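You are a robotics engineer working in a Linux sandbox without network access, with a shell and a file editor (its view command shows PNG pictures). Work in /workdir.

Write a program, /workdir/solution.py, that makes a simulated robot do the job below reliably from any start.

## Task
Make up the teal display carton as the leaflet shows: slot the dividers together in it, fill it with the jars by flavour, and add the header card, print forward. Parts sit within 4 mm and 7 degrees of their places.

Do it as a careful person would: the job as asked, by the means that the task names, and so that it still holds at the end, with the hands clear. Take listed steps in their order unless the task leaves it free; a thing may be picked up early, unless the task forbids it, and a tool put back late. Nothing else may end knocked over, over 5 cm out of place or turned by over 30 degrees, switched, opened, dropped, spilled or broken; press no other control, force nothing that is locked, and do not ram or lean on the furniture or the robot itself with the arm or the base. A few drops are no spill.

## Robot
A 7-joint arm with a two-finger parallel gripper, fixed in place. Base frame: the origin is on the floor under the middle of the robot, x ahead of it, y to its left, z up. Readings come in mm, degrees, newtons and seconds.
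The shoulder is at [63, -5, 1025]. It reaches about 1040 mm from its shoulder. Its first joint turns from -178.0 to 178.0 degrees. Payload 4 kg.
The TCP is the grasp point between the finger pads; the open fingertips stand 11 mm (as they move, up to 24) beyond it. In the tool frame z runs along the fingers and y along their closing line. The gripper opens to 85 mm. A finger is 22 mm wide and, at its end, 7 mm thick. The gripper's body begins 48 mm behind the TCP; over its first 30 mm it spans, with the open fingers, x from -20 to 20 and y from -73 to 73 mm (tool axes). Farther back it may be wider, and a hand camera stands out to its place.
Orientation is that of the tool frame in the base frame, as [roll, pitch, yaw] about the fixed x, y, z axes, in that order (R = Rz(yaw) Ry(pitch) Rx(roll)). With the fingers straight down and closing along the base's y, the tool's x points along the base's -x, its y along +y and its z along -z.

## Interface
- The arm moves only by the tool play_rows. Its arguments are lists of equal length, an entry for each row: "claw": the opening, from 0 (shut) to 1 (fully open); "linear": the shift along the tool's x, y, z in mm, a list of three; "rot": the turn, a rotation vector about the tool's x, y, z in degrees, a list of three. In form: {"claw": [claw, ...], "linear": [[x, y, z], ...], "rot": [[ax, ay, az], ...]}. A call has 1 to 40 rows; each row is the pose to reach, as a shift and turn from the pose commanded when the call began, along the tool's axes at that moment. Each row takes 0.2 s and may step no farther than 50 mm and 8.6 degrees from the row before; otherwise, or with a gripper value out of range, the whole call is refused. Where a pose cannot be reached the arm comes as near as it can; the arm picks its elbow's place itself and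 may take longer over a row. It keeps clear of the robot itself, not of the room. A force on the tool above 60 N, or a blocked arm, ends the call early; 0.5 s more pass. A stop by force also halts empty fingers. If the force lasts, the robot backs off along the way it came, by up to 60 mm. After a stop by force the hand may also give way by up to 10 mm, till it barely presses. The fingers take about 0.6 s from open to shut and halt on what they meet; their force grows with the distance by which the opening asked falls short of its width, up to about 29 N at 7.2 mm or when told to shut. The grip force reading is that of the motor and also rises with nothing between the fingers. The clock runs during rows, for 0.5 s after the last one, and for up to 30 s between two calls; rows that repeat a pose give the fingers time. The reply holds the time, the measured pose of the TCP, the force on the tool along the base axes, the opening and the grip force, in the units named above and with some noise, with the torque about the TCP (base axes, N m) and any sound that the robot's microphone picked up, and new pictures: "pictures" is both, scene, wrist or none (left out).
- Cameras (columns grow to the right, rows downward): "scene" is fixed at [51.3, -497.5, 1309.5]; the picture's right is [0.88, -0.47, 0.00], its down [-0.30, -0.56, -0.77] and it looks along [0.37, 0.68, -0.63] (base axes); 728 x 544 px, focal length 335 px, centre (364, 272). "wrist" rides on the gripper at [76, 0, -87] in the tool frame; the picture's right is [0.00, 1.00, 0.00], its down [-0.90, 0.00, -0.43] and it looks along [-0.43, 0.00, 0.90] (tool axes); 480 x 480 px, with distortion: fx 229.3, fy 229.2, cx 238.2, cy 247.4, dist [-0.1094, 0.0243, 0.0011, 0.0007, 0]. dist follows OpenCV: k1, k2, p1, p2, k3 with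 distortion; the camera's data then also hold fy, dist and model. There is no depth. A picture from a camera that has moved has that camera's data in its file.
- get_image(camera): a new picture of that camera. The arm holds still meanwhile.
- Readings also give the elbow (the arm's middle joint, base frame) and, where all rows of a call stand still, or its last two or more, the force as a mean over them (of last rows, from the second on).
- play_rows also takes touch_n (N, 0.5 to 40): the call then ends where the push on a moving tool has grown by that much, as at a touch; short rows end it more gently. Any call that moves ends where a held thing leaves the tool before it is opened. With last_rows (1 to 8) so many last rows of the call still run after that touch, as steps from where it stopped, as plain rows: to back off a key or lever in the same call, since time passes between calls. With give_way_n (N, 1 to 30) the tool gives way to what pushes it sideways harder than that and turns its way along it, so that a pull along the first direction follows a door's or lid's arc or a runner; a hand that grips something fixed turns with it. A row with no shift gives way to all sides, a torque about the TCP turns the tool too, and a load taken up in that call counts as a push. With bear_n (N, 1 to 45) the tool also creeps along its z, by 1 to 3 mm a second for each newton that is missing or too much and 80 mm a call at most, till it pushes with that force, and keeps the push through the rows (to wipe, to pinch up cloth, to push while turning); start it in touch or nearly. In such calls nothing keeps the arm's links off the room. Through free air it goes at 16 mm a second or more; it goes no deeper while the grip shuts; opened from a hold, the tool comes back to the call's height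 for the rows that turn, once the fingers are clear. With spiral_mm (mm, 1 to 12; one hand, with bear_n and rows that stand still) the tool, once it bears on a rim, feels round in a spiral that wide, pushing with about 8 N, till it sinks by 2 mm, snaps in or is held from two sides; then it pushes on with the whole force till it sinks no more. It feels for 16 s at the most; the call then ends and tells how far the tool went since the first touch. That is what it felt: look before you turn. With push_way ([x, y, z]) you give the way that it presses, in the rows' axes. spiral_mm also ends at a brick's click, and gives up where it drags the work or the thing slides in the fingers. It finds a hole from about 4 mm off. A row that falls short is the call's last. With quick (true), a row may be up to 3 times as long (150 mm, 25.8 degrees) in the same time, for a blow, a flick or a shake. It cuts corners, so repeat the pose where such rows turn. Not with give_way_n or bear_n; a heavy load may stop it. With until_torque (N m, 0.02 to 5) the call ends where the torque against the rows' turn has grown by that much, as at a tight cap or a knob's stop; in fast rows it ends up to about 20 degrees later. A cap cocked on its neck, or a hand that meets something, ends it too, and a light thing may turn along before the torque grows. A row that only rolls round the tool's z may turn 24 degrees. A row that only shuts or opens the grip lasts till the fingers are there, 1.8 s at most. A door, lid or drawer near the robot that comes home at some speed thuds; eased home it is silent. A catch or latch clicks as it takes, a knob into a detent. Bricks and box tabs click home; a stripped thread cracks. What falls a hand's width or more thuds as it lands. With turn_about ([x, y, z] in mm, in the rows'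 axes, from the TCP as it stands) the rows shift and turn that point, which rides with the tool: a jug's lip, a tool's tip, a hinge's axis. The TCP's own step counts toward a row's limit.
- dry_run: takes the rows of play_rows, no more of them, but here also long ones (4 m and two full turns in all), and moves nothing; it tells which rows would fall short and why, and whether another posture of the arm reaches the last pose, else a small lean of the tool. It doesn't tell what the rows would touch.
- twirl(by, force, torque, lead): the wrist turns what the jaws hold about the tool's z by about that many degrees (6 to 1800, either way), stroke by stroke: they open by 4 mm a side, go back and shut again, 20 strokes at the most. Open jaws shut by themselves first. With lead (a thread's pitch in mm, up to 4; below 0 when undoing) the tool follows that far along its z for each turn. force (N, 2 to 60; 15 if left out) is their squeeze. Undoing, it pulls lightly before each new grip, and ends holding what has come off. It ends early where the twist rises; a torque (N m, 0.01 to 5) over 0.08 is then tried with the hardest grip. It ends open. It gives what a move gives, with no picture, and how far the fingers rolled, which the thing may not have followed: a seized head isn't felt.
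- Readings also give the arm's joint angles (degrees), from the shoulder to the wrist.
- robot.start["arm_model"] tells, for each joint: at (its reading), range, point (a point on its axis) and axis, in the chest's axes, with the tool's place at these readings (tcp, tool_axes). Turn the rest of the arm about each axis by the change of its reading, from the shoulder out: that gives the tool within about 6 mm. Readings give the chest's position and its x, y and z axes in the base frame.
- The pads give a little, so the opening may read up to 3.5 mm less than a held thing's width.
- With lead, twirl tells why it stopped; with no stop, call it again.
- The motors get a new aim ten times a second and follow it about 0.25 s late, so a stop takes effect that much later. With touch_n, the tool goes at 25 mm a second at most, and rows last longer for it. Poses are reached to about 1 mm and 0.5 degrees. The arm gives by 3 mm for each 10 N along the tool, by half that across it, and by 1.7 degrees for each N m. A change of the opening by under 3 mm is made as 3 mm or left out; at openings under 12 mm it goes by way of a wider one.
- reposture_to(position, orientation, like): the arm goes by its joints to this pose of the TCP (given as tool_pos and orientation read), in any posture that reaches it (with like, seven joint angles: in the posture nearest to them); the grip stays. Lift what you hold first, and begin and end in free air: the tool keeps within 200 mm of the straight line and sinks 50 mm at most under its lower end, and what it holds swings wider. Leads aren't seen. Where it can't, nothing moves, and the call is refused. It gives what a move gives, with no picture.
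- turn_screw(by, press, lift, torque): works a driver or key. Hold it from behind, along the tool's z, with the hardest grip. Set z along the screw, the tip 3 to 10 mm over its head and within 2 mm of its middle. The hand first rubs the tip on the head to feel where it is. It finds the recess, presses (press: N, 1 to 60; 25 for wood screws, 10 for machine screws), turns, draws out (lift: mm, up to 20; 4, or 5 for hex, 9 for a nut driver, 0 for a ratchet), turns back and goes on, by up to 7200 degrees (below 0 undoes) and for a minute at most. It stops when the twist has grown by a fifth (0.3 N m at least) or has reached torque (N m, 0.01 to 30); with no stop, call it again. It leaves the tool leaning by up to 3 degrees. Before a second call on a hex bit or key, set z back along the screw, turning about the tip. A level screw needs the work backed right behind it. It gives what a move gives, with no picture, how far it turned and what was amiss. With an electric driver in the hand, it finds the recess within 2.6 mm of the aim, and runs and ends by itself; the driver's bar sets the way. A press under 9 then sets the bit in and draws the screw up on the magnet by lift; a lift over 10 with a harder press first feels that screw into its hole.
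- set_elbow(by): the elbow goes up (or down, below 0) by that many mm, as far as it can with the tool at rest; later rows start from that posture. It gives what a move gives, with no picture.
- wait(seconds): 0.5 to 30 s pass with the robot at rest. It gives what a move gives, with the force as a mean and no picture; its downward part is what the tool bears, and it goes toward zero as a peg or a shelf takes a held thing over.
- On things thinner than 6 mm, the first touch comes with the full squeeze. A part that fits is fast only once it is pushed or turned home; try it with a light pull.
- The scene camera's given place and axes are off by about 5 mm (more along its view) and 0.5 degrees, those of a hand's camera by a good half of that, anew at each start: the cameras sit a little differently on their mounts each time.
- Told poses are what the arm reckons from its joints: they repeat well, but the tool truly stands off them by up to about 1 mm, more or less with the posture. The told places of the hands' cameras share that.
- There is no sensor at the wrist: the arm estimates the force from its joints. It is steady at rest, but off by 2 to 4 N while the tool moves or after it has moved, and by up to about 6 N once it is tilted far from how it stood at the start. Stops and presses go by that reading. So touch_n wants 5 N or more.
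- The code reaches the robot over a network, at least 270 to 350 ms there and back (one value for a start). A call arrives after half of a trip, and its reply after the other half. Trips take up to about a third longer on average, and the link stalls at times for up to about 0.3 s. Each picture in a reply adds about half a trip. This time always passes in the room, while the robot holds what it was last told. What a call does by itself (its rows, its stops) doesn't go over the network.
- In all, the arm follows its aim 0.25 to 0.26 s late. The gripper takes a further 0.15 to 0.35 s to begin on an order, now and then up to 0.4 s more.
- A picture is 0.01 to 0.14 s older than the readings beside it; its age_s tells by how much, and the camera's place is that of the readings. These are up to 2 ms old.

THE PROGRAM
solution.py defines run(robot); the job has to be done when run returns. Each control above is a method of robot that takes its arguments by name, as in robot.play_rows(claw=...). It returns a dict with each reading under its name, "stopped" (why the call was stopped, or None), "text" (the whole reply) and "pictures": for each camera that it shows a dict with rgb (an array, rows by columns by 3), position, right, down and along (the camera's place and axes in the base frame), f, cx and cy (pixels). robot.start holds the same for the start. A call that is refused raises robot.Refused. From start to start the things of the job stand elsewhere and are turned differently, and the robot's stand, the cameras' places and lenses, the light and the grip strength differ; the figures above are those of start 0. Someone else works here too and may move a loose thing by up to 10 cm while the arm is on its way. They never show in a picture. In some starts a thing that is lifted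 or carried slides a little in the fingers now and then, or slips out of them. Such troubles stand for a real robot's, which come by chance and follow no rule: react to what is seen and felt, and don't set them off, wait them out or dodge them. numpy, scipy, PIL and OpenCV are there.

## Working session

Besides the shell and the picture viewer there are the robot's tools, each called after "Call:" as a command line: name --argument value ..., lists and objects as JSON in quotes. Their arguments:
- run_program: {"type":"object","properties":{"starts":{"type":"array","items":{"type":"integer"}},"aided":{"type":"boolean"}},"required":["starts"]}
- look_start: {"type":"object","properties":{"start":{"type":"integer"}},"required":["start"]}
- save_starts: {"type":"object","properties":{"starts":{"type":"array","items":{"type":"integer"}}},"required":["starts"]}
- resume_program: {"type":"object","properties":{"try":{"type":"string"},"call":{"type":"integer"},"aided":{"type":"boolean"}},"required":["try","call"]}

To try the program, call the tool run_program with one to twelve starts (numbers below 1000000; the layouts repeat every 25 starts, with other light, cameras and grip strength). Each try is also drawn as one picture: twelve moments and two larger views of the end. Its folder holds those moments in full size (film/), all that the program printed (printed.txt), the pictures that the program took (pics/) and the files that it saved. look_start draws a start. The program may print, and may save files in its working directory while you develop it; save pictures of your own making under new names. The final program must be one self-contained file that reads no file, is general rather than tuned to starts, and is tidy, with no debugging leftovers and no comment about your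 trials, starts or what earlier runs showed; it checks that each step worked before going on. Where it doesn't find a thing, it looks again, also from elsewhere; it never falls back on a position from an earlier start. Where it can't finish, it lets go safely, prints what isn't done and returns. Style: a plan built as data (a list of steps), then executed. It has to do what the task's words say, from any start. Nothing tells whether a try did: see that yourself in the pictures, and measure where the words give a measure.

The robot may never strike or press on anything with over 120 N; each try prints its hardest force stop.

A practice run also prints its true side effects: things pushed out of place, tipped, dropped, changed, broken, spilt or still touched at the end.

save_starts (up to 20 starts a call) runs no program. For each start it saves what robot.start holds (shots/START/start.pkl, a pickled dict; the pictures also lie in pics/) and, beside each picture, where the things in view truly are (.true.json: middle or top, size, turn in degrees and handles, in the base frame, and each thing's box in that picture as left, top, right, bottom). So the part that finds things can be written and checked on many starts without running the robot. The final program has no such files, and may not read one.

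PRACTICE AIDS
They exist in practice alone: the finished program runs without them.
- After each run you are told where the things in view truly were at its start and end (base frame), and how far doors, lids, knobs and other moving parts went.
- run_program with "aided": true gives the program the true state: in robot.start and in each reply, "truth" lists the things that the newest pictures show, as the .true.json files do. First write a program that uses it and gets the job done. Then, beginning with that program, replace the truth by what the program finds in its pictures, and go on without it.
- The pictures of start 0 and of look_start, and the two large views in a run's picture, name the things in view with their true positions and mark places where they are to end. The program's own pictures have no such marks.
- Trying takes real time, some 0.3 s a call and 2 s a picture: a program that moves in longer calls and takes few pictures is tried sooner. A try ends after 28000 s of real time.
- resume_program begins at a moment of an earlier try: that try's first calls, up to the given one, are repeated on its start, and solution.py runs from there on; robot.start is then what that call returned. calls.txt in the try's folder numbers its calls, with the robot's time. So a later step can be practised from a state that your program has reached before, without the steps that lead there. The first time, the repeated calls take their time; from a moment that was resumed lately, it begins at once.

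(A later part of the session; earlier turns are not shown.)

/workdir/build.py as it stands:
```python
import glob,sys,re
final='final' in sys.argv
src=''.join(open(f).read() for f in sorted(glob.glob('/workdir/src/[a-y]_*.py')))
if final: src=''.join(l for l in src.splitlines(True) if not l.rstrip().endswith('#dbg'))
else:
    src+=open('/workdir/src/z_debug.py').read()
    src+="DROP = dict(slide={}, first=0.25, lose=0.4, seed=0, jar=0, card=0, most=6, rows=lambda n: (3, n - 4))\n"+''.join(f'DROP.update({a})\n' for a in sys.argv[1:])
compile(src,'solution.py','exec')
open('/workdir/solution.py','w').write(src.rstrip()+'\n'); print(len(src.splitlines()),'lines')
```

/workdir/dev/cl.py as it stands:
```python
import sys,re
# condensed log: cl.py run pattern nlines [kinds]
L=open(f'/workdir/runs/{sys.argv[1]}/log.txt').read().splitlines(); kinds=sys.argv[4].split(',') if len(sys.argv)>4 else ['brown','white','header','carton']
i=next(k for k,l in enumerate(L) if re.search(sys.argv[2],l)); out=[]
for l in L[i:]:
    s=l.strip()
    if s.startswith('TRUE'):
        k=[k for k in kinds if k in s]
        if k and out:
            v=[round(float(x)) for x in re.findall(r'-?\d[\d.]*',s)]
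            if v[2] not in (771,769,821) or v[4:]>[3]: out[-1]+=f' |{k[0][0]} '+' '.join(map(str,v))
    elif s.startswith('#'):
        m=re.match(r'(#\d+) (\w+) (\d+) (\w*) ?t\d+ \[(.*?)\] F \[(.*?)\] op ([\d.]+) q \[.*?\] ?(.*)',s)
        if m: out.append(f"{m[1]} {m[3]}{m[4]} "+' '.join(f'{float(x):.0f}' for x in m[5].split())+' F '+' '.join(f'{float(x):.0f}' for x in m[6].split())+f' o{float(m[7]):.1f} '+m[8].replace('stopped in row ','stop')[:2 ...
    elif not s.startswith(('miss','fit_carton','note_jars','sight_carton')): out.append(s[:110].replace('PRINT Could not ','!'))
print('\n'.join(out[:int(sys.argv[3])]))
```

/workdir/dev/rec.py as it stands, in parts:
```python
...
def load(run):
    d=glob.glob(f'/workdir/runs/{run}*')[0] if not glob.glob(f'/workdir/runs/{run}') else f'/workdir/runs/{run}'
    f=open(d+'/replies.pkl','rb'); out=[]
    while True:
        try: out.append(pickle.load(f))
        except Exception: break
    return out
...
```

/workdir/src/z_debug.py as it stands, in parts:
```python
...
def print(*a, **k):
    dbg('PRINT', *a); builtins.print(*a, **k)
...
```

Call:
run_program --starts '[703,704,710,711,713,714,715,716,717,718,719,720]' --aided true

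```text
start 703: the program ran to its end; ended at 1152 s after 258 calls; force stops 0; side effects: none; picture: runs/045_start703/film.png
truly, at the start (base frame, mm): display carton middle [673.0, -199.0, 767.0], turned -93.0 degrees; brown divider strip middle [583.0, 28.0, 771.0], turned -89.0 degrees; white divider strip middle [665.0, 29.0, 771.0], turned -89.0 degrees; brown divider strip middle [624.0, 28.0, 771.0], turned -89.0 degrees; white divider strip middle [706.0, 29.0, 771.0], turned -89.0 degrees; header card middle [745.0, 29.0, 821.0], turned -89.0 degrees; orange trial jar middle [637.0, 195.0, 782.0], turned 75.0 degrees; orange trial jar middle [507.0, -191.0, 782.0], turned -83.0 degrees; orange trial jar middle [670.0, -366.0, 782.0], turned 82.0 degrees; lemon trial jar middle [516.0, -113.0, 782.0], turned 24.0 degrees; lemon trial jar middle [583.0, -348.0, 782.0], turned -112.0 degrees; lemon trial jar middle [812.0, -363.0, 782.0], turned 58.0 degrees; guava trial jar middle [501.0, -12.0, 782.0], turned 5.0 degrees; guava trial jar middle [498.0, -282.0, 782.0], turned 74.0 degrees; guava trial jar middle [506.0, -365.0, 782.0], turned 79.0 degrees; thread guard middle [550.0, 385.0, 744.0], turned 180.0 degrees
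truly, at the end (base frame, mm): display carton middle [672.0, -199.0, 767.0], turned -98.0 degrees; brown divider strip middle [697.0, -202.0, 769.0], turned 82.0 degrees; white divider strip middle [673.0, -169.0, 769.0], turned 172.0 degrees; brown divider strip middle [640.0, -194.0, 769.0], turned 82.0 degrees; white divider strip middle [665.0, -226.0, 769.0], turned 172.0 degrees; header card middle [758.0, -212.0, 819.0], turned -98.0 degrees; orange trial jar middle [679.0, -141.0, 786.0], turned 41.0 degrees; orange trial jar middle [620.0, -134.0, 786.0], turned -37.0 degrees; orange trial jar middle [734.0, -149.0, 786.0], turned 97.0 degrees; lemon trial jar middle [671.0, -199.0, 786.0], turned 33.0 degrees; lemon trial jar middle [727.0, -208.0, 786.0], turned -144.0 degrees; lemon trial jar middle [612.0, -190.0, 786.0], turned 123.0 degrees; guava trial jar middle [604.0, -246.0, 786.0], turned -8.0 degrees; guava trial jar middle [661.0, -254.0, 786.0], turned 121.0 degrees; guava trial jar middle [719.0, -264.0, 786.0], turned 59.0 degrees; slotted block middle [670.0, 24.0, 751.0], turned -91.0 degrees
Could not slot in the front brown divider: the brown card did not go in
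Could not slot in the right white divider: the white card did not go in
Could not put the lemon jar in the back row: the lemon jar is not where it was
Could not put the orange jar in the front row: the orange jar has slipped out of the fingers
The display is made up.

start 704: the program ran to its end; ended at 894 s after 202 calls; force stops 0; side effects: none; picture: runs/045_start704/film.png
truly, at the start (base frame, mm): display carton middle [613.0, -155.0, 767.0], turned 137.0 degrees; brown divider strip middle [732.0, 22.0, 771.0], turned -129.0 degrees; white divider strip middle [796.0, -29.0, 771.0], turned -129.0 degrees; brown divider strip middle [764.0, -4.0, 771.0], turned -129.0 degrees; white divider strip middle [828.0, -55.0, 771.0], turned -129.0 degrees; header card middle [858.0, -79.0, 821.0], turned -129.0 degrees; orange trial jar middle [680.0, 127.0, 782.0], turned 172.0 degrees; orange trial jar middle [502.0, -64.0, 782.0], turned 118.0 degrees; orange trial jar middle [438.0, -302.0, 782.0], turned -36.0 degrees; lemon trial jar middle [534.0, 27.0, 782.0], turned -34.0 degrees; lemon trial jar middle [399.0, -230.0, 782.0], turned 135.0 degrees; lemon trial jar middle [540.0, -383.0, 782.0], turned 117.0 degrees; guava trial jar middle [608.0, 86.0, 782.0], turned -52.0 degrees; guava trial jar middle [398.0, -102.0, 782.0], turned 3.0 degrees; guava trial jar middle [342.0, -177.0, 782.0], turned -93.0 degrees
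truly, at the end (base frame, mm): display carton middle [605.0, -152.0, 767.0], turned 138.0 degrees; brown divider strip middle [589.0, -170.0, 769.0], turned 138.0 degrees; white divider strip middle [629.0, -168.0, 769.0], turned -132.0 degrees; brown divider strip middle [626.0, -128.0, 769.0], turned 138.0 degrees; white divider strip middle [586.0, -130.0, 769.0], turned -131.0 degrees; header card middle [547.0, -215.0, 819.0], turned 138.0 degrees; orange trial jar middle [611.0, -230.0, 786.0], turned 143.0 degrees; orange trial jar middle [688.0, -145.0, 786.0], turned 75.0 degrees; orange trial jar middle [649.0, -187.0, 786.0], turned -25.0 degrees; lemon trial jar middle [608.0, -149.0, 786.0], turned -81.0 degrees; lemon trial jar middle [645.0, -107.0, 786.0], turned 149.0 degrees; lemon trial jar middle [570.0, -191.0, 786.0], turned 138.0 degrees; guava trial jar middle [527.0, -153.0, 786.0], turned -118.0 degrees; guava trial jar middle [566.0, -109.0, 786.0], turned -143.0 degrees; guava trial jar middle [603.0, -67.0, 786.0], turned 130.0 degrees; drink mix display leaflet middle [787.0, -403.0, 873.0], turned -130.0 degrees
Could not put the orange jar in the front row: the orange jar has slipped out of the fingers
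The display is made up.

start 710: the program ran to its end; ended at 841 s after 192 calls; force stops 0; side effects: none; picture: runs/045_start710/film.png
truly, at the start (base frame, mm): display carton middle [604.0, -209.0, 767.0], turned 142.0 degrees; brown divider strip middle [764.0, 81.0, 771.0], turned -160.0 degrees; white divider strip middle [791.0, 3.0, 771.0], turned -160.0 degrees; brown divider strip middle [777.0, 42.0, 771.0], turned -160.0 degrees; white divider strip middle [805.0, -35.0, 771.0], turned -160.0 degrees; header card middle [818.0, -72.0, 821.0], turned -160.0 degrees; orange trial jar middle [619.0, 161.0, 782.0], turned -122.0 degrees; orange trial jar middle [483.0, -50.0, 782.0], turned 53.0 degrees; orange trial jar middle [475.0, -348.0, 782.0], turned 113.0 degrees; lemon trial jar middle [517.0, 14.0, 782.0], turned -42.0 degrees; lemon trial jar middle [403.0, -242.0, 782.0], turned 179.0 degrees; lemon trial jar middle [579.0, -393.0, 782.0], turned 137.0 degrees; guava trial jar middle [575.0, 84.0, 782.0], turned -36.0 degrees; guava trial jar middle [409.0, -114.0, 782.0], turned -52.0 degrees; guava trial jar middle [323.0, -130.0, 782.0], turned 139.0 degrees
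truly, at the end (base frame, mm): display carton middle [597.0, -206.0, 767.0], turned 143.0 degrees; brown divider strip middle [582.0, -226.0, 769.0], turned 143.0 degrees; white divider strip middle [622.0, -220.0, 769.0], turned -127.0 degrees; brown divider strip middle [617.0, -181.0, 769.0], turned 143.0 degrees; white divider strip middle [577.0, -186.0, 769.0], turned -127.0 degrees; header card middle [545.0, -274.0, 819.0], turned 143.0 degrees; orange trial jar middle [644.0, -240.0, 786.0], turned -127.0 degrees; orange trial jar middle [679.0, -194.0, 786.0], turned 18.0 degrees; orange trial jar middle [610.0, -284.0, 786.0], turned 124.0 degrees; lemon trial jar middle [600.0, -203.0, 786.0], turned -174.0 degrees; lemon trial jar middle [634.0, -159.0, 786.0], turned -162.0 degrees; lemon trial jar middle [566.0, -249.0, 786.0], turned 147.0 degrees; guava trial jar middle [520.0, -214.0, 786.0], turned -68.0 degrees; guava trial jar middle [555.0, -168.0, 786.0], turned -44.0 degrees; guava trial jar middle [589.0, -122.0, 786.0], turned 177.0 degrees; drink mix display leaflet middle [875.0, -309.0, 873.0], turned -130.0 degrees
Could not slot in the back brown divider: the brown card has slipped out of the fingers
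The display is made up.

start 711: the program ran to its end; ended at 857 s after 197 calls; force stops 0; side effects: none; picture: runs/045_start711/film.png
truly, at the start (base frame, mm): display carton middle [609.0, -184.0, 767.0], turned -138.0 degrees; brown divider strip middle [734.0, 3.0, 771.0], turned -144.0 degrees; white divider strip middle [782.0, -64.0, 771.0], turned -144.0 degrees; brown divider strip middle [758.0, -30.0, 771.0], turned -144.0 degrees; white divider strip middle [806.0, -97.0, 771.0], turned -144.0 degrees; header card middle [829.0, -129.0, 821.0], turned -144.0 degrees; orange trial jar middle [759.0, 116.0, 782.0], turned -62.0 degrees; orange trial jar middle [488.0, -42.0, 782.0], turned -50.0 degrees; orange trial jar middle [456.0, -329.0, 782.0], turned -43.0 degrees; lemon trial jar middle [526.0, 37.0, 782.0], turned -32.0 degrees; lemon trial jar middle [394.0, -281.0, 782.0], turned -67.0 degrees; lemon trial jar middle [535.0, -393.0, 782.0], turned 2.0 degrees; guava trial jar middle [637.0, 43.0, 782.0], turned -22.0 degrees; guava trial jar middle [350.0, -96.0, 782.0], turned -156.0 degrees; guava trial jar middle [306.0, -231.0, 782.0], turned 169.0 degrees; drink mix display leaflet middle [857.0, -337.0, 873.0], turned -141.0 degrees
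truly, at the end (base frame, mm): display carton middle [606.0, -180.0, 767.0], turned -138.0 degrees; brown divider strip middle [623.0, -199.0, 769.0], turned -138.0 degrees; white divider strip middle [625.0, -159.0, 769.0], turned 132.0 degrees; brown divider strip middle [585.0, -157.0, 769.0], turned -138.0 degrees; white divider strip middle [583.0, -197.0, 769.0], turned 132.0 degrees; header card middle [664.0, -245.0, 819.0], turned -138.0 degrees; orange trial jar middle [685.0, -182.0, 786.0], turned -90.0 degrees; orange trial jar middle [608.0, -97.0, 786.0], turned -115.0 degrees; orange trial jar middle [646.0, -140.0, 786.0], turned -43.0 degrees; lemon trial jar middle [604.0, -178.0, 786.0], turned 5.0 degrees; lemon trial jar middle [566.0, -135.0, 786.0], turned 30.0 degrees; lemon trial jar middle [643.0, -220.0, 786.0], turned 46.0 degrees; guava trial jar middle [600.0, -258.0, 786.0], turned -18.0 degrees; guava trial jar middle [523.0, -173.0, 786.0], turned 131.0 degrees; guava trial jar middle [561.0, -216.0, 786.0], turned 127.0 degrees; drink mix display leaflet middle [857.0, -337.0, 873.0], turned -141.0 degrees
Could not put the orange jar in the front row: the orange jar has slipped out of the fingers
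The display is made up.

start 713: the program ran to its end; ended at 329 s after 75 calls; force stops 0; side effects: none; picture: runs/045_start713/film.png
truly, at the start (base frame, mm): display carton middle [673.0, -154.0, 767.0], turned -135.0 degrees; brown divider strip middle [757.0, 122.0, 771.0], turned -159.0 degrees; white divider strip middle [787.0, 46.0, 771.0], turned -159.0 degrees; brown divider strip middle [772.0, 84.0, 771.0], turned -159.0 degrees; white divider strip middle [802.0, 8.0, 771.0], turned -159.0 degrees; header card middle [816.0, -29.0, 821.0], turned -159.0 degrees; orange trial jar middle [748.0, 240.0, 782.0], turned -135.0 degrees; orange trial jar middle [531.0, -25.0, 782.0], turned -56.0 degrees; orange trial jar middle [488.0, -273.0, 782.0], turned 171.0 degrees; lemon trial jar middle [574.0, 41.0, 782.0], turned 24.0 degrees; lemon trial jar middle [409.0, -195.0, 782.0], turned -77.0 degrees; lemon trial jar middle [596.0, -301.0, 782.0], turned -5.0 degrees; guava trial jar middle [626.0, 151.0, 782.0], turned -126.0 degrees; guava trial jar middle [460.0, -134.0, 782.0], turned -43.0 degrees; guava trial jar middle [353.0, -121.0, 782.0], turned -64.0 degrees; drink mix display leaflet middle [812.0, -360.0, 873.0], turned -143.0 degrees
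truly, at the end (base frame, mm): display carton middle [673.0, -154.0, 767.0], turned -135.0 degrees; brown divider strip middle [739.0, 155.0, 753.0], turned -159.0 degrees; white divider strip middle [787.0, 46.0, 771.0], turned -159.0 degrees; brown divider strip middle [772.0, 84.0, 771.0], turned -159.0 degrees; white divider strip middle [802.0, 8.0, 771.0], turned -159.0 degrees; header card middle [816.0, -28.0, 821.0], turned -159.0 degrees; orange trial jar middle [748.0, 240.0, 782.0], turned -135.0 degrees; orange trial jar middle [531.0, -25.0, 782.0], turned -56.0 degrees; orange trial jar middle [488.0, -273.0, 782.0], turned 171.0 degrees; lemon trial jar middle [574.0, 41.0, 782.0], turned 24.0 degrees; lemon trial jar middle [409.0, -195.0, 782.0], turned -77.0 degrees; lemon trial jar middle [596.0, -301.0, 782.0], turned -5.0 degrees; guava trial jar middle [626.0, 151.0, 782.0], turned -126.0 degrees; guava trial jar middle [460.0, -134.0, 782.0], turned -43.0 degrees; guava trial jar middle [353.0, -121.0, 782.0], turned -64.0 degrees; slotted block middle [788.0, 43.0, 751.0], turned -159.0 degrees
Could not slot in the back brown divider: the brown card has slipped out of the fingers
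Could not slot in the back brown divider: the brown card has fallen where it cannot be picked up
Could not slot in the back brown divider: the brown card has fallen where it cannot be picked up
Could not slot in the back brown divider: the brown card has fallen where it cannot be picked up
Could not slot in the back brown divider: the brown card has fallen where it cannot be picked up
Could not slot in the back brown divider: the brown card has fallen where it cannot be picked up
Could not slot in the back brown divider: the brown card has fallen where it cannot be picked up
Could not slot in the back brown divider: the brown card has fallen where it cannot be picked up
Could not slot in the back brown divider: the brown card has fallen where it cannot be picked up
Not done: slot in the back brown divider; slot in the front brown divider; bring the header within reach; slot in the left white divider; set the header aside to make room for the hand; slot in the right white divider; put the orange jar in the back row; put the lemon jar in the back row; put the guava jar in the back row; put the orange jar in the middle row; put the lemon jar in the middle row; put the guava jar in the middle row; put the orange jar in the front row; put the lemon jar in the front row; put the guava jar in the front row; check the jars; bring the header's slot within reach; add the header card, print forward; put the carton back; check the display

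start 714: the program ran to its end; ended at 828 s after 186 calls; force stops 0; side effects: none; picture: runs/045_start714/film.png
truly, at the start (base frame, mm): display carton middle [618.0, -184.0, 767.0], turned -47.0 degrees; brown divider strip middle [749.0, 38.0, 771.0], turned -150.0 degrees; white divider strip middle [790.0, -33.0, 771.0], turned -150.0 degrees; brown divider strip middle [769.0, 3.0, 771.0], turned -150.0 degrees; white divider strip middle [811.0, -68.0, 771.0], turned -150.0 degrees; header card middle [830.0, -102.0, 821.0], turned -150.0 degrees; orange trial jar middle [682.0, 114.0, 782.0], turned 126.0 degrees; orange trial jar middle [469.0, -30.0, 782.0], turned -37.0 degrees; orange trial jar middle [520.0, -303.0, 782.0], turned -48.0 degrees; lemon trial jar middle [556.0, 3.0, 782.0], turned -46.0 degrees; lemon trial jar middle [387.0, -223.0, 782.0], turned -10.0 degrees; lemon trial jar middle [471.0, -354.0, 782.0], turned 127.0 degrees; guava trial jar middle [625.0, 44.0, 782.0], turned -56.0 degrees; guava trial jar middle [458.0, -121.0, 782.0], turned -45.0 degrees; guava trial jar middle [371.0, -130.0, 782.0], turned 135.0 degrees; slotted block middle [792.0, -35.0, 751.0], turned -150.0 degrees
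truly, at the end (base frame, mm): display carton middle [604.0, -181.0, 767.0], turned -49.0 degrees; brown divider strip middle [623.0, -165.0, 769.0], turned 131.0 degrees; white divider strip middle [583.0, -162.0, 769.0], turned -139.0 degrees; brown divider strip middle [580.0, -202.0, 769.0], turned 131.0 degrees; white divider strip middle [621.0, -204.0, 769.0], turned -139.0 degrees; header card middle [670.0, -125.0, 819.0], turned -49.0 degrees; orange trial jar middle [606.0, -103.0, 786.0], turned 105.0 degrees; orange trial jar middle [520.0, -179.0, 786.0], turned -86.0 degrees; orange trial jar middle [563.0, -141.0, 786.0], turned -15.0 degrees; lemon trial jar middle [601.0, -184.0, 786.0], turned -90.0 degrees; lemon trial jar middle [559.0, -222.0, 786.0], turned 86.0 degrees; lemon trial jar middle [644.0, -146.0, 786.0], turned 116.0 degrees; guava trial jar middle [682.0, -189.0, 786.0], turned -75.0 degrees; guava trial jar middle [640.0, -227.0, 786.0], turned 32.0 degrees; guava trial jar middle [598.0, -265.0, 786.0], turned 71.0 degrees; drink mix display leaflet middle [796.0, -426.0, 873.0], turned -138.0 degrees
The display is made up.

start 715: the program ran to its end; ended at 858 s after 187 calls; force stops 0; side effects: none; picture: runs/045_start715/film.png
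truly, at the start (base frame, mm): display carton middle [563.0, -170.0, 767.0], turned -124.0 degrees; brown divider strip middle [665.0, 82.0, 771.0], turned -130.0 degrees; white divider strip middle [728.0, 29.0, 771.0], turned -130.0 degrees; brown divider strip middle [696.0, 56.0, 771.0], turned -130.0 degrees; white divider strip middle [759.0, 3.0, 771.0], turned -130.0 degrees; header card middle [789.0, -22.0, 821.0], turned -130.0 degrees; orange trial jar middle [674.0, 201.0, 782.0], turned 178.0 degrees; orange trial jar middle [465.0, -16.0, 782.0], turned -53.0 degrees; orange trial jar middle [424.0, -263.0, 782.0], turned -54.0 degrees; lemon trial jar middle [492.0, 67.0, 782.0], turned -34.0 degrees; lemon trial jar middle [337.0, -179.0, 782.0], turned -163.0 degrees; lemon trial jar middle [514.0, -347.0, 782.0], turned 53.0 degrees; guava trial jar middle [590.0, 132.0, 782.0], turned 179.0 degrees; guava trial jar middle [384.0, -46.0, 782.0], turned -135.0 degrees; guava trial jar middle [301.0, -97.0, 782.0], turned -116.0 degrees; slotted block middle [730.0, 28.0, 751.0], turned -130.0 degrees
truly, at the end (base frame, mm): display carton middle [564.0, -168.0, 767.0], turned -123.0 degrees; brown divider strip middle [585.0, -181.0, 769.0], turned -123.0 degrees; white divider strip middle [577.0, -142.0, 769.0], turned 147.0 degrees; brown divider strip middle [538.0, -150.0, 769.0], turned -123.0 degrees; white divider strip middle [546.0, -190.0, 769.0], turned 146.0 degrees; header card middle [636.0, -216.0, 819.0], turned -123.0 degrees; orange trial jar middle [639.0, -149.0, 786.0], turned 147.0 degrees; orange trial jar middle [545.0, -87.0, 786.0], turned -161.0 degrees; orange trial jar middle [594.0, -119.0, 786.0], turned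 26.0 degrees; lemon trial jar middle [561.0, -166.0, 786.0], turned 28.0 degrees; lemon trial jar middle [513.0, -135.0, 786.0], turned 159.0 degrees; lemon trial jar middle [609.0, -197.0, 786.0], turned 113.0 degrees; guava trial jar middle [575.0, -246.0, 786.0], turned -176.0 degrees; guava trial jar middle [529.0, -214.0, 786.0], turned -33.0 degrees; guava trial jar middle [482.0, -183.0, 786.0], turned 6.0 degrees; drink mix display leaflet middle [801.0, -296.0, 873.0], turned -130.0 degrees
The display is made up.

start 716: the program ran to its end; ended at 846 s after 187 calls; force stops 0; side effects: none; picture: runs/045_start716/film.png
truly, at the start (base frame, mm): display carton middle [617.0, -200.0, 767.0], turned -135.0 degrees; brown divider strip middle [752.0, 107.0, 771.0], turned -167.0 degrees; white divider strip middle [770.0, 27.0, 771.0], turned -167.0 degrees; brown divider strip middle [761.0, 67.0, 771.0], turned -167.0 degrees; white divider strip middle [779.0, -13.0, 771.0], turned -167.0 degrees; header card middle [787.0, -51.0, 821.0], turned -167.0 degrees; orange trial jar middle [647.0, 170.0, 782.0], turned -93.0 degrees; orange trial jar middle [497.0, -57.0, 782.0], turned -49.0 degrees; orange trial jar middle [463.0, -341.0, 782.0], turned 15.0 degrees; lemon trial jar middle [571.0, -13.0, 782.0], turned -33.0 degrees; lemon trial jar middle [424.0, -262.0, 782.0], turned -71.0 degrees; lemon trial jar middle [579.0, -449.0, 782.0], turned 161.0 degrees; guava trial jar middle [576.0, 94.0, 782.0], turned -50.0 degrees; guava trial jar middle [398.0, -118.0, 782.0], turned -40.0 degrees; guava trial jar middle [345.0, -212.0, 782.0], turned 19.0 degrees
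truly, at the end (base frame, mm): display carton middle [609.0, -193.0, 767.0], turned -135.0 degrees; brown divider strip middle [627.0, -210.0, 769.0], turned -135.0 degrees; white divider strip middle [627.0, -170.0, 769.0], turned 135.0 degrees; brown divider strip middle [587.0, -170.0, 769.0], turned -135.0 degrees; white divider strip middle [587.0, -210.0, 769.0], turned 135.0 degrees; header card middle [669.0, -254.0, 819.0], turned -135.0 degrees; orange trial jar middle [686.0, -189.0, 786.0], turned -129.0 degrees; orange trial jar middle [608.0, -109.0, 786.0], turned 4.0 degrees; orange trial jar middle [648.0, -150.0, 786.0], turned 60.0 degrees; lemon trial jar middle [606.0, -189.0, 786.0], turned -3.0 degrees; lemon trial jar middle [568.0, -150.0, 786.0], turned 18.0 degrees; lemon trial jar middle [647.0, -229.0, 786.0], turned -151.0 degrees; guava trial jar middle [608.0, -270.0, 786.0], turned -72.0 degrees; guava trial jar middle [526.0, -189.0, 786.0], turned -100.0 degrees; guava trial jar middle [567.0, -230.0, 786.0], turned -20.0 degrees; drink mix display leaflet middle [844.0, -327.0, 873.0], turned -142.0 degrees
The display is made up.

start 717: the program ran to its end; ended at 509 s after 104 calls; force stops 0; side effects: none; picture: runs/045_start717/film.png
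truly, at the start (base frame, mm): display carton middle [596.0, -23.0, 767.0], turned -124.0 degrees; brown divider strip middle [712.0, 197.0, 771.0], turned -144.0 degrees; white divider strip middle [760.0, 130.0, 771.0], turned -144.0 degrees; brown divider strip middle [736.0, 164.0, 771.0], turned -144.0 degrees; white divider strip middle [784.0, 97.0, 771.0], turned -144.0 degrees; header card middle [807.0, 65.0, 821.0], turned -144.0 degrees; orange trial jar middle [701.0, 339.0, 782.0], turned 130.0 degrees; orange trial jar middle [488.0, 97.0, 782.0], turned -46.0 degrees; orange trial jar middle [467.0, -132.0, 782.0], turned -44.0 degrees; lemon trial jar middle [520.0, 175.0, 782.0], turned 163.0 degrees; lemon trial jar middle [417.0, -78.0, 782.0], turned -65.0 degrees; lemon trial jar middle [488.0, -227.0, 782.0], turned -78.0 degrees; guava trial jar middle [616.0, 205.0, 782.0], turned -54.0 degrees; guava trial jar middle [430.0, 43.0, 782.0], turned -61.0 degrees; guava trial jar middle [314.0, -52.0, 782.0], turned 153.0 degrees
truly, at the end (base frame, mm): display carton middle [593.0, -29.0, 767.0], turned -124.0 degrees; brown divider strip middle [613.0, -42.0, 769.0], turned -124.0 degrees; white divider strip middle [760.0, 130.0, 771.0], turned -144.0 degrees; brown divider strip middle [578.0, 40.0, 819.0], turned -167.0 degrees; white divider strip middle [784.0, 97.0, 771.0], turned -144.0 degrees; header card middle [806.0, 66.0, 821.0], turned -144.0 degrees; orange trial jar middle [701.0, 339.0, 782.0], turned 130.0 degrees; orange trial jar middle [488.0, 97.0, 782.0], turned -46.0 degrees; orange trial jar middle [467.0, -132.0, 782.0], turned -44.0 degrees; lemon trial jar middle [520.0, 175.0, 782.0], turned 163.0 degrees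; lemon trial jar middle [417.0, -78.0, 782.0], turned -65.0 degrees; lemon trial jar middle [488.0, -227.0, 782.0], turned -78.0 degrees; guava trial jar middle [616.0, 205.0, 782.0], turned -54.0 degrees; guava trial jar middle [430.0, 43.0, 782.0], turned -61.0 degrees; guava trial jar middle [314.0, -52.0, 782.0], turned 153.0 degrees; slotted block middle [762.0, 128.0, 751.0], turned -144.0 degrees
Could not slot in the front brown divider: the brown card has slipped out of the fingers
Could not slot in the front brown divider: the brown card has slipped out of the fingers
Could not slot in the front brown divider: the brown card has fallen where it cannot be picked up
Could not slot in the front brown divider: the brown card has fallen where it cannot be picked up
Could not slot in the front brown divider: the brown card has fallen where it cannot be picked up
Could not slot in the front brown divider: the brown card has fallen where it cannot be picked up
Could not slot in the front brown divider: the brown card has fallen where it cannot be picked up
Could not slot in the front brown divider: the brown card has fallen where it cannot be picked up
Could not slot in the front brown divider: the brown card has fallen where it cannot be picked up
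Not done: slot in the front brown divider; bring the header within reach; slot in the left white divider; set the header aside to make room for the hand; slot in the right white divider; put the orange jar in the back row; put the lemon jar in the back row; put the guava jar in the back row; put the orange jar in the middle row; put the lemon jar in the middle row; put the guava jar in the middle row; put the orange jar in the front row; put the lemon jar in the front row; put the guava jar in the front row; check the jars; bring the header's slot within reach; add the header card, print forward; put the carton back; check the display

start 718: the program ran to its end; ended at 989 s after 229 calls; force stops 0; side effects: none; picture: runs/045_start718/film.png
truly, at the start (base frame, mm): display carton middle [634.0, -240.0, 767.0], turned -147.0 degrees; brown divider strip middle [743.0, 46.0, 771.0], turned -149.0 degrees; white divider strip middle [786.0, -24.0, 771.0], turned -149.0 degrees; brown divider strip middle [765.0, 11.0, 771.0], turned -149.0 degrees; white divider strip middle [807.0, -59.0, 771.0], turned -149.0 degrees; header card middle [828.0, -92.0, 821.0], turned -149.0 degrees; orange trial jar middle [721.0, 159.0, 782.0], turned -55.0 degrees; orange trial jar middle [512.0, -63.0, 782.0], turned -56.0 degrees; orange trial jar middle [461.0, -291.0, 782.0], turned 153.0 degrees; lemon trial jar middle [565.0, -1.0, 782.0], turned -62.0 degrees; lemon trial jar middle [357.0, -261.0, 782.0], turned -43.0 degrees; lemon trial jar middle [492.0, -380.0, 782.0], turned -39.0 degrees; guava trial jar middle [639.0, 46.0, 782.0], turned 28.0 degrees; guava trial jar middle [448.0, -119.0, 782.0], turned 9.0 degrees; guava trial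 jar middle [414.0, -219.0, 782.0], turned -49.0 degrees
truly, at the end (base frame, mm): display carton middle [628.0, -236.0, 767.0], turned -148.0 degrees; brown divider strip middle [642.0, -257.0, 769.0], turned -148.0 degrees; white divider strip middle [650.0, -218.0, 769.0], turned 122.0 degrees; brown divider strip middle [611.0, -209.0, 769.0], turned -147.0 degrees; white divider strip middle [602.0, -248.0, 769.0], turned 123.0 degrees; header card middle [674.0, -309.0, 819.0], turned -148.0 degrees; orange trial jar middle [705.0, -251.0, 786.0], turned -85.0 degrees; orange trial jar middle [644.0, -154.0, 786.0], turned -116.0 degrees; orange trial jar middle [675.0, -204.0, 786.0], turned -157.0 degrees; lemon trial jar middle [626.0, -234.0, 786.0], turned -44.0 degrees; lemon trial jar middle [596.0, -186.0, 786.0], turned 55.0 degrees; lemon trial jar middle [658.0, -282.0, 786.0], turned 6.0 degrees; guava trial jar middle [609.0, -311.0, 786.0], turned 23.0 degrees; guava trial jar middle [549.0, -215.0, 786.0], turned 77.0 degrees; guava trial jar middle [579.0, -264.0, 786.0], turned -91.0 degrees; drink mix display leaflet middle [895.0, -341.0, 873.0], turned -128.0 degrees
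Could not slot in the back brown divider: the brown card did not go in
Could not slot in the front brown divider: the brown card has slipped out of the fingers
Could not put the lemon jar in the back row: the lemon jar has slipped out of the fingers
Could not put the lemon jar in the back row: the lemon jar is not where it was
The display is made up.

start 719: the program ran to its end; ended at 902 s after 204 calls; force stops 0; side effects: none; picture: runs/045_start719/film.png
truly, at the start (base frame, mm): display carton middle [622.0, -269.0, 767.0], turned -136.0 degrees; brown divider strip middle [714.0, -57.0, 771.0], turned -135.0 degrees; white divider strip middle [772.0, -115.0, 771.0], turned -135.0 degrees; brown divider strip middle [743.0, -86.0, 771.0], turned -135.0 degrees; white divider strip middle [801.0, -144.0, 771.0], turned -135.0 degrees; header card middle [829.0, -171.0, 821.0], turned -135.0 degrees; orange trial jar middle [727.0, 58.0, 782.0], turned -174.0 degrees; orange trial jar middle [526.0, -168.0, 782.0], turned -46.0 degrees; orange trial jar middle [482.0, -342.0, 782.0], turned -132.0 degrees; lemon trial jar middle [579.0, -76.0, 782.0], turned -15.0 degrees; lemon trial jar middle [364.0, -340.0, 782.0], turned -113.0 degrees; lemon trial jar middle [577.0, -511.0, 782.0], turned -165.0 degrees; guava trial jar middle [637.0, -3.0, 782.0], turned 58.0 degrees; guava trial jar middle [455.0, -203.0, 782.0], turned -61.0 degrees; guava trial jar middle [409.0, -276.0, 782.0], turned -49.0 degrees
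truly, at the end (base frame, mm): display carton middle [618.0, -264.0, 767.0], turned -136.0 degrees; brown divider strip middle [635.0, -282.0, 769.0], turned -136.0 degrees; white divider strip middle [636.0, -242.0, 769.0], turned 134.0 degrees; brown divider strip middle [595.0, -241.0, 769.0], turned -136.0 degrees; white divider strip middle [595.0, -281.0, 769.0], turned 134.0 degrees; header card middle [678.0, -327.0, 819.0], turned -136.0 degrees; orange trial jar middle [696.0, -263.0, 786.0], turned 163.0 degrees; orange trial jar middle [616.0, -180.0, 786.0], turned -82.0 degrees; orange trial jar middle [655.0, -220.0, 786.0], turned -87.0 degrees; lemon trial jar middle [616.0, -262.0, 786.0], turned -26.0 degrees; lemon trial jar middle [576.0, -221.0, 786.0], turned -114.0 degrees; lemon trial jar middle [656.0, -303.0, 786.0], turned -119.0 degrees; guava trial jar middle [615.0, -343.0, 786.0], turned 65.0 degrees; guava trial jar middle [536.0, -260.0, 786.0], turned 18.0 degrees; guava trial jar middle [575.0, -301.0, 786.0], turned 40.0 degrees; drink mix display leaflet middle [871.0, -403.0, 873.0], turned -151.0 degrees
Could not put the orange jar in the back row: the orange jar is not where it was
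Could not put the orange jar in the back row: the orange jar has slipped out of the fingers
The display is made up.

start 720: the program ran to its end; ended at 910 s after 213 calls; force stops 0; side effects: none; picture: runs/045_start720/film.png
truly, at the start (base frame, mm): display carton middle [623.0, -149.0, 767.0], turned -150.0 degrees; brown divider strip middle [757.0, 101.0, 771.0], turned -155.0 degrees; white divider strip middle [792.0, 27.0, 771.0], turned -155.0 degrees; brown divider strip middle [774.0, 64.0, 771.0], turned -155.0 degrees; white divider strip middle [809.0, -10.0, 771.0], turned -155.0 degrees; header card middle [826.0, -46.0, 821.0], turned -155.0 degrees; orange trial jar middle [702.0, 211.0, 782.0], turned -137.0 degrees; orange trial jar middle [518.0, -3.0, 782.0], turned -85.0 degrees; orange trial jar middle [494.0, -261.0, 782.0], turned -21.0 degrees; lemon trial jar middle [585.0, 72.0, 782.0], turned -48.0 degrees; lemon trial jar middle [432.0, -196.0, 782.0], turned -74.0 degrees; lemon trial jar middle [563.0, -321.0, 782.0], turned -77.0 degrees; guava trial jar middle [652.0, 115.0, 782.0], turned -27.0 degrees; guava trial jar middle [451.0, -57.0, 782.0], turned 62.0 degrees; guava trial jar middle [366.0, -137.0, 782.0], turned 86.0 degrees
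truly, at the end (base frame, mm): display carton middle [612.0, -148.0, 767.0], turned -149.0 degrees; brown divider strip middle [625.0, -169.0, 769.0], turned -149.0 degrees; white divider strip middle [634.0, -131.0, 769.0], turned 122.0 degrees; brown divider strip middle [595.0, -121.0, 769.0], turned -149.0 degrees; white divider strip middle [586.0, -160.0, 769.0], turned 122.0 degrees; header card middle [656.0, -222.0, 819.0], turned -149.0 degrees; orange trial jar middle [628.0, -66.0, 786.0], turned 179.0 degrees; orange trial jar middle [658.0, -116.0, 786.0], turned -56.0 degrees; orange trial jar middle [689.0, -164.0, 786.0], turned 26.0 degrees; lemon trial jar middle [609.0, -144.0, 786.0], turned -51.0 degrees; lemon trial jar middle [579.0, -96.0, 786.0], turned -117.0 degrees; lemon trial jar middle [640.0, -193.0, 786.0], turned -30.0 degrees; guava trial jar middle [591.0, -223.0, 786.0], turned -46.0 degrees; guava trial jar middle [561.0, -174.0, 786.0], turned -11.0 degrees; guava trial jar middle [531.0, -126.0, 786.0], turned 12.0 degrees; drink mix display leaflet middle [797.0, -318.0, 873.0], turned -136.0 degrees
Could not put the orange jar in the back row: the orange jar has slipped out of the fingers
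Could not put the orange jar in the back row: the orange jar is not where it was
Could not put the guava jar in the back row: the guava jar has slipped out of the fingers
The display is made up.
```

```bash
cd /workdir; for r in 710 713 717 718; do echo == $r; python3 dev/cl.py 045_start$r "grasp brown" 400 | grep -B7 -A1 "brown card has slipped" | grep -v "^fit_card\|^--\|^HELD"; done; python3 dev/cl.py 045_start717 "card has slipped" 32 | tail -24
```

```text
== 710
#27 8TP 583 -224 845 F 1 -1 3 o2.8  |c 601 -207 767 143 0 |b 585 -225 818 143 4
fed 0.30
along -1.39
#28 40T 583 -225 843 F -0 0 1 o2.8  |c 600 -207 767 143 0 |b 584 -226 816 143 2
#29 40T 583 -225 842 F 0 -0 3 o2.8  |b 584 -226 816 142 2
#30 40T 584 -225 842 F -0 -1 2 o2.8  |c 600 -207 767 142 0 |b 584 -226 815 142 2
#31 40T 584 -224 841 F -0 -1 3 o0.0 stop21: the held thing
!slot in the back brown divider: the brown card has slipped out of the fingers
#32 7 583 -224 1069 F -2 1 2 o0.0 
== 713
grasp brown card 2.90
#17 5 756 122 825 F 1 -1 -2 o2.9  |b 757 122 803 -159 0
#18 26P 756 123 932 F 1 0 -0 o0.0 stop5: the held thing  |b 739 155 753 -159 117
!slot in the back brown divider: the brown card has slipped out of the fingers
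#19 5 719 116 1070 F -0 -0 1 o0.0 
== 717
#35 15P 734 163 832 F -1 -1 1 o14.8 
sight_block <759.9 130.0 739.4|-144.0 -0.0 0.0> moved <0.1 0.2 0.0|-0.1 -0.0 0.0> [0.88 1 1 0.93] [-0.03 0.09 
#36 13T 735 162 792 F 1 -0 3 o14.8 
#37 2 735 162 792 F 0 -0 2 o3.2 
grasp brown card 3.20
#38 5 735 163 824 F 1 -1 -1 o2.9  |b 736 164 804 -144 0
#39 19P 564 -12 886 F 1 -1 1 o0.0 stop16: the held thing |b 571 -7 795 -125 18
!slot in the front brown divider: the brown card has slipped out of the fingers
#40 7 565 -12 1070 F 1 -0 1 o0.0 
#51 17P 579 41 872 F 0 0 1 o2.9  |b 579 41 849 -168 1
#52 31T 579 41 842 F -0 -0 3 o2.9 stop24 |b 580 41 819 -168 0
squared 1.42
#53 3P 578 41 851 F 0 -1 -0 o2.9  |b 579 41 828 -168 0
#54 15P 573 19 903 F -0 2 1 o0.0 stop6: the held thing  |b 578 40 819 -167 0
!slot in the front brown divider: the brown card has slipped out of the fingers
#55 6 574 20 1070 F -0 -0 0 o0.0 
== 718
#58 8TP 611 -219 843 F 1 1 -1 o2.9  |b 614 -217 818 -148 3
fed -0.60
along 1.15
#59 40T 609 -220 842 F -0 1 0 o2.9  |c 630 -243 767 -147 0 |b 613 -218 817 -148 2
#60 40T 609 -220 841 F 0 1 -1 o2.9  |c 631 -244 767 -148 0 |b 613 -218 816 -148 1
#61 40T 610 -220 841 F -1 0 -0 o2.9  |c 631 -245 767 -148 0
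#62 40T 609 -218 841 F 0 -1 -0 o0.0 stop14: the held thing |c 630 -244 767 -148 0
!slot in the front brown divider: the brown card has slipped out of the fingers
#63 7 609 -219 1070 F 1 -1 -1 o0.0 
#45 11P 496 65 877 F 0 -4 0 o14.8 
#46 9P 511 7 908 F -1 -0 1 o14.8 
seek_card 0.90 <-12.8 -32.4 32.3|-0.6 -17.8 -1.4> <569.0 -6.4 795.5|-124.1 -17.8 -1.4>
#47 12 565 -13 896 F -1 0 1 o14.8 
#48 23T 566 -12 816 F 0 -1 1 o14.8 
#49 2 566 -12 817 F 0 -0 1 o2.9  |b 570 -6 795 -124 18
grasp brown card 2.90
#50 8 566 -12 889 F 0 0 -1 o2.9  |b 570 -6 867 -124 18
#51 17P 579 41 872 F 0 0 1 o2.9  |b 579 41 849 -168 1
HELD brown <578.8 40.8 850.1|-168.4 -0.0 0.2>
#52 31T 579 41 842 F -0 -0 3 o2.9 stop24 |b 580 41 819 -168 0
squared 1.42
#53 3P 578 41 851 F 0 -1 -0 o2.9  |b 579 41 828 -168 0
fit_card -0.28 0.23 [30] [30]
#54 15P 573 19 903 F -0 2 1 o0.0 stop6: the held thing  |b 578 40 819 -167 0
!slot in the front brown divider: the brown card has slipped out of the fingers
#55 6 574 20 1070 F -0 -0 0 o0.0 
#56 0 459 16 1090 F 1 0 0 o0.0 
#57 9P 422 33 1089 F 0 -4 1 o0.0 
note_carton <592.4 -28.2 739.4|-123.5 -0.0 0.0> 0.67
#58 9P 356 210 1090 F 1 -3 1 o0.0 
#59 11P 380 13 1089 F 0 1 0 o0.0 
note_block <760.9 132.6 739.4|-144.3 -0.0 0.0> 0 0.97 0.97
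#60 15P 564 138 856 F -0 -2 1 o14.8 
```

```bash
cd /workdir; ls dev dev/sets* | head -80 | tr '\n' ' '; echo; cat dev/exp.sh; cat dev/exp_tail.py | head -50; for f in runs/*/printed.txt; do d=$(dirname $f); grep -q "card has slipped" $f && echo $(basename $d) $(grep -c INJECT $d/log.txt) $(tail -1 $f | cut -c1-12) $(grep -B12 "card has slipped" $d/log.txt | grep "TRUE.*\(strip\|header\)" | tail -1 | sed 's/ *TRUE//; s/divider strip//'); done
```

```text
dev/sets.py  dev: a.txt b.txt base.py cal.py cap.py cl.py e1.py e2.py e3.py e4.py ed.py exp.sh exp1.py exp2.py exp3.py exp4.py exp5.py exp6.py exp7.py exp8.py exp9.py exp_tail.py g1.py g2.py h1.py h2.py h3.py h4.py hues.py k1.py layouts.png leafs.py lib.py log.sh m.png m2.png mont.py ov0.png ov1.png ov2.png ov3.png ov4.png overview.py p1.py p2.py p3.py p4.py plot.py pv.py rec.py rel.py rel.sh replay.py sets sets.py sets2 solution_ok1.py strays.pkl sum.sh t1.py t2.py t3.out t3.py t4.py t5.py t6.py t7.py t8.py t9.py u1.py u2.py u3.py u4.py u5.py u6.py v.py w1.py 
cd /workdir && python3 build.py >/dev/null && cat dev/exp_tail.py >> solution.py

def run(robot):
    if "arm_model" not in robot.start:
        builtins.print("no model"); return
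    arm = Arm(robot); arm.claw = 0.0
    def state(tag):
        t = arm.reply.get('truth') or []
        if isinstance(t, dict): t = t.get('things', [])
        c = [x for x in t if 'brown' in x['name'] and np.linalg.norm(np.array(x['centre']) - origin(arm.hand)) < 90]
        builtins.print(tag, _fmt(arm.hand), 'F', _fmt(np.array(arm.reply['wrist_force'])), 'T', _fmt(np.array(arm.reply['ft_torque'])), 'op', arm.opening, [(x['centre'], x['yaw'], x.get('tilt')) for x in c], (arm.reply['stopped'] or '')[:60])
    carton = pose((640.6, -236.9, 740), -146.9)
    held = inverse(arm.hand) @ pose(origin(arm.hand) - Z * 46, -147)
    arm.move(raised(arm.aim, 50), step=10, look=True); state('up')
    place = carton @ pose((36, -36, 54), 45)
    hand = place @ inverse(held)
    arm.move(raised(hand, 72), look=True); state('over')
    arm.lower(raised(hand, 0), force=6); state('touch')
    for k in range(26):
        arm.play([raised(arm.aim, -2.5)], look=True); state(k)
        if arm.push > 42 or arm.opening < 1: break
    arm.move(raised(arm.aim, 20), step=10, look=True); state('up')
013_start5 0 Could not sl header card (515.0, 586.0, 821.0) -39.00 1
016_start11 0 <run_path>.S
018_start101 0 Not done: sl brown (759.0, 32.0, 771.0) -167.00 0
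019_start109 0 The display brown (633.0, -167.0, 769.0) -139.00 0
036_start404 0 Not done: sl brown (580.0, -192.0, 795.0) 137.00 90
036_start614 0 The display header card (830.0, -101.0, 821.0) -150.00 3
037_start202 0 Not done: sl brown (587.0, -251.0, 769.0) -130.00 0
037_start404 0 The display brown (648.0, -147.0, 769.0) 137.00 0
037_start5 0 Not done: sl brown (418.0, 465.0, 787.0) -39.00 0
037_start614 0 The display header card (745.0, 32.0, 821.0) -150.00 3
037_start620 0 The display header card (826.0, -51.0, 821.0) -155.00 2
039_start3 1 Not done: sl brown (698.0, -203.0, 793.0) 87.00 17
039_start4 1 Not done: sl brown (590.0, -182.0, 794.0) 144.00 18
039_start6 2 Not done: sl brown (588.0, -166.0, 769.0) -123.00 0
039_start7 5 The display header card (732.0, -158.0, 850.0) 179.00 7
040_start3 3 The display header card (697.0, -207.0, 819.0) -95.00 1
040_start4 2 The display header card (568.0, -225.0, 849.0) 135.00 6
040_start6 1 Not done: sl brown (587.0, -168.0, 793.0) -123.00 17
040_start8 3 The display header card (449.0, 505.0, 819.0) -32.00 1
040_start9 3 The display header card (693.0, 61.0, 821.0) -117.00 2
041_start10 1 Not done: sl brown (629.0, -204.0, 795.0) 141.00 90
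041_start12 4 The display header card (675.0, -37.0, 819.0) -46.00 1
041_start13 4 The display white (678.0, -149.0, 769.0) 135.00 1
041_start21 4 The display white (601.0, -178.0, 769.0) 132.00 1
042_start318 0 Not done: sl brown (742.0, 47.0, 763.0) -141.00 90
043_start703 0 Not done: se header card (778.0, 24.0, 792.0) -89.00 67
043_start704 0 Not done: ad header card (667.0, 68.0, 759.0) -127.00 94
045_start710 0 The display brown (585.0, -227.0, 769.0) 143.00 0
045_start713 0 Not done: sl brown (739.0, 155.0, 753.0) -159.00 117
045_start717 0 Not done: sl brown (578.0, 40.0, 819.0) -167.00 0
045_start718 0 The display brown (614.0, -216.0, 769.0) -148.00 0
```

```bash
cd /workdir && python3 dev/rec.py 042_start318 3 1.4 26@100,30,380,290 045_start713:25@100,30,380,290 26@100,30,380,290 042_start620:48@100,30,380,290 042_start318:23@100,30,380,290 045_start713:22@100,30,380,290; python3 - <<'EOF'
import sys; sys.path.insert(0,'/workdir/dev')
import rec
R=rec.load('042_start318')
t=R[26][2]['truth']
for x in t:
    if 'brown' in x['name']: print(x)
EOF
```

```text
{'name': 'brown divider strip', 'centre': [742.0, 47.0, 763.0], 'size': [178.0, 3.0, 50.0], 'yaw': -141.0, 'tilt': 90, 'foot_top_z': [762.0, 765.0]}
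{'name': 'brown divider strip', 'centre': [765.0, 11.0, 771.0], 'size': [178.0, 3.0, 50.0], 'yaw': -149.0, 'tilt': 0, 'foot_top_z': [746.0, 796.0]}Traceback (most recent call last):
  File "/workdir/dev/rec.py", line 16, in <module>
    n,*c=a.split('@'); im=list(dec(R[int(n)][2])['pictures'].values())[0]['rgb'][:,:,::-1]
                          ~~~~~~~~~~~~~~~~~~~~~~~~~~~~~~~~~~~~~~~~~~~~^^^
IndexError: list index out of range
```

View /workdir/dev/m.png

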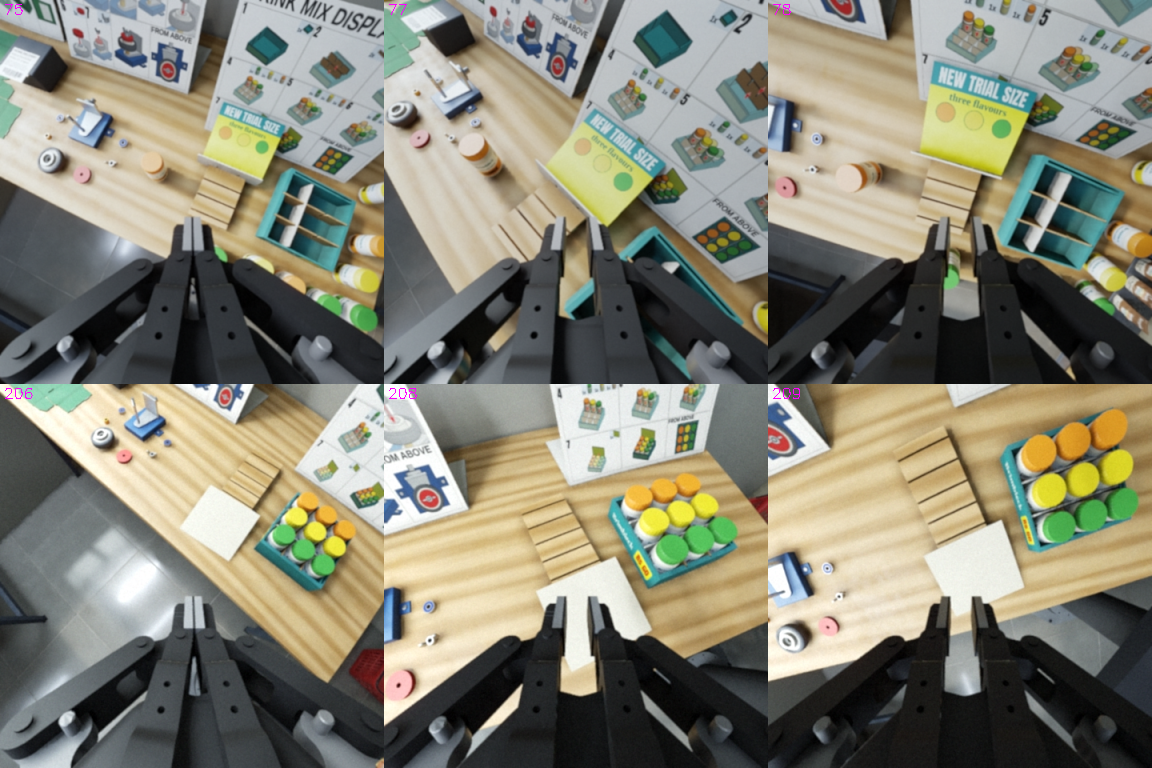

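```bash
cd /workdir && python3 dev/rec.py 042_start318 3 1.4 26@100,30,380,290 045_start713:25@100,30,380,290 24@100,30,380,290 042_start620:48@100,30,380,290 042_start318:23@100,30,380,290 045_start713:22@100,30,380,290
```

```text
(no output)
```

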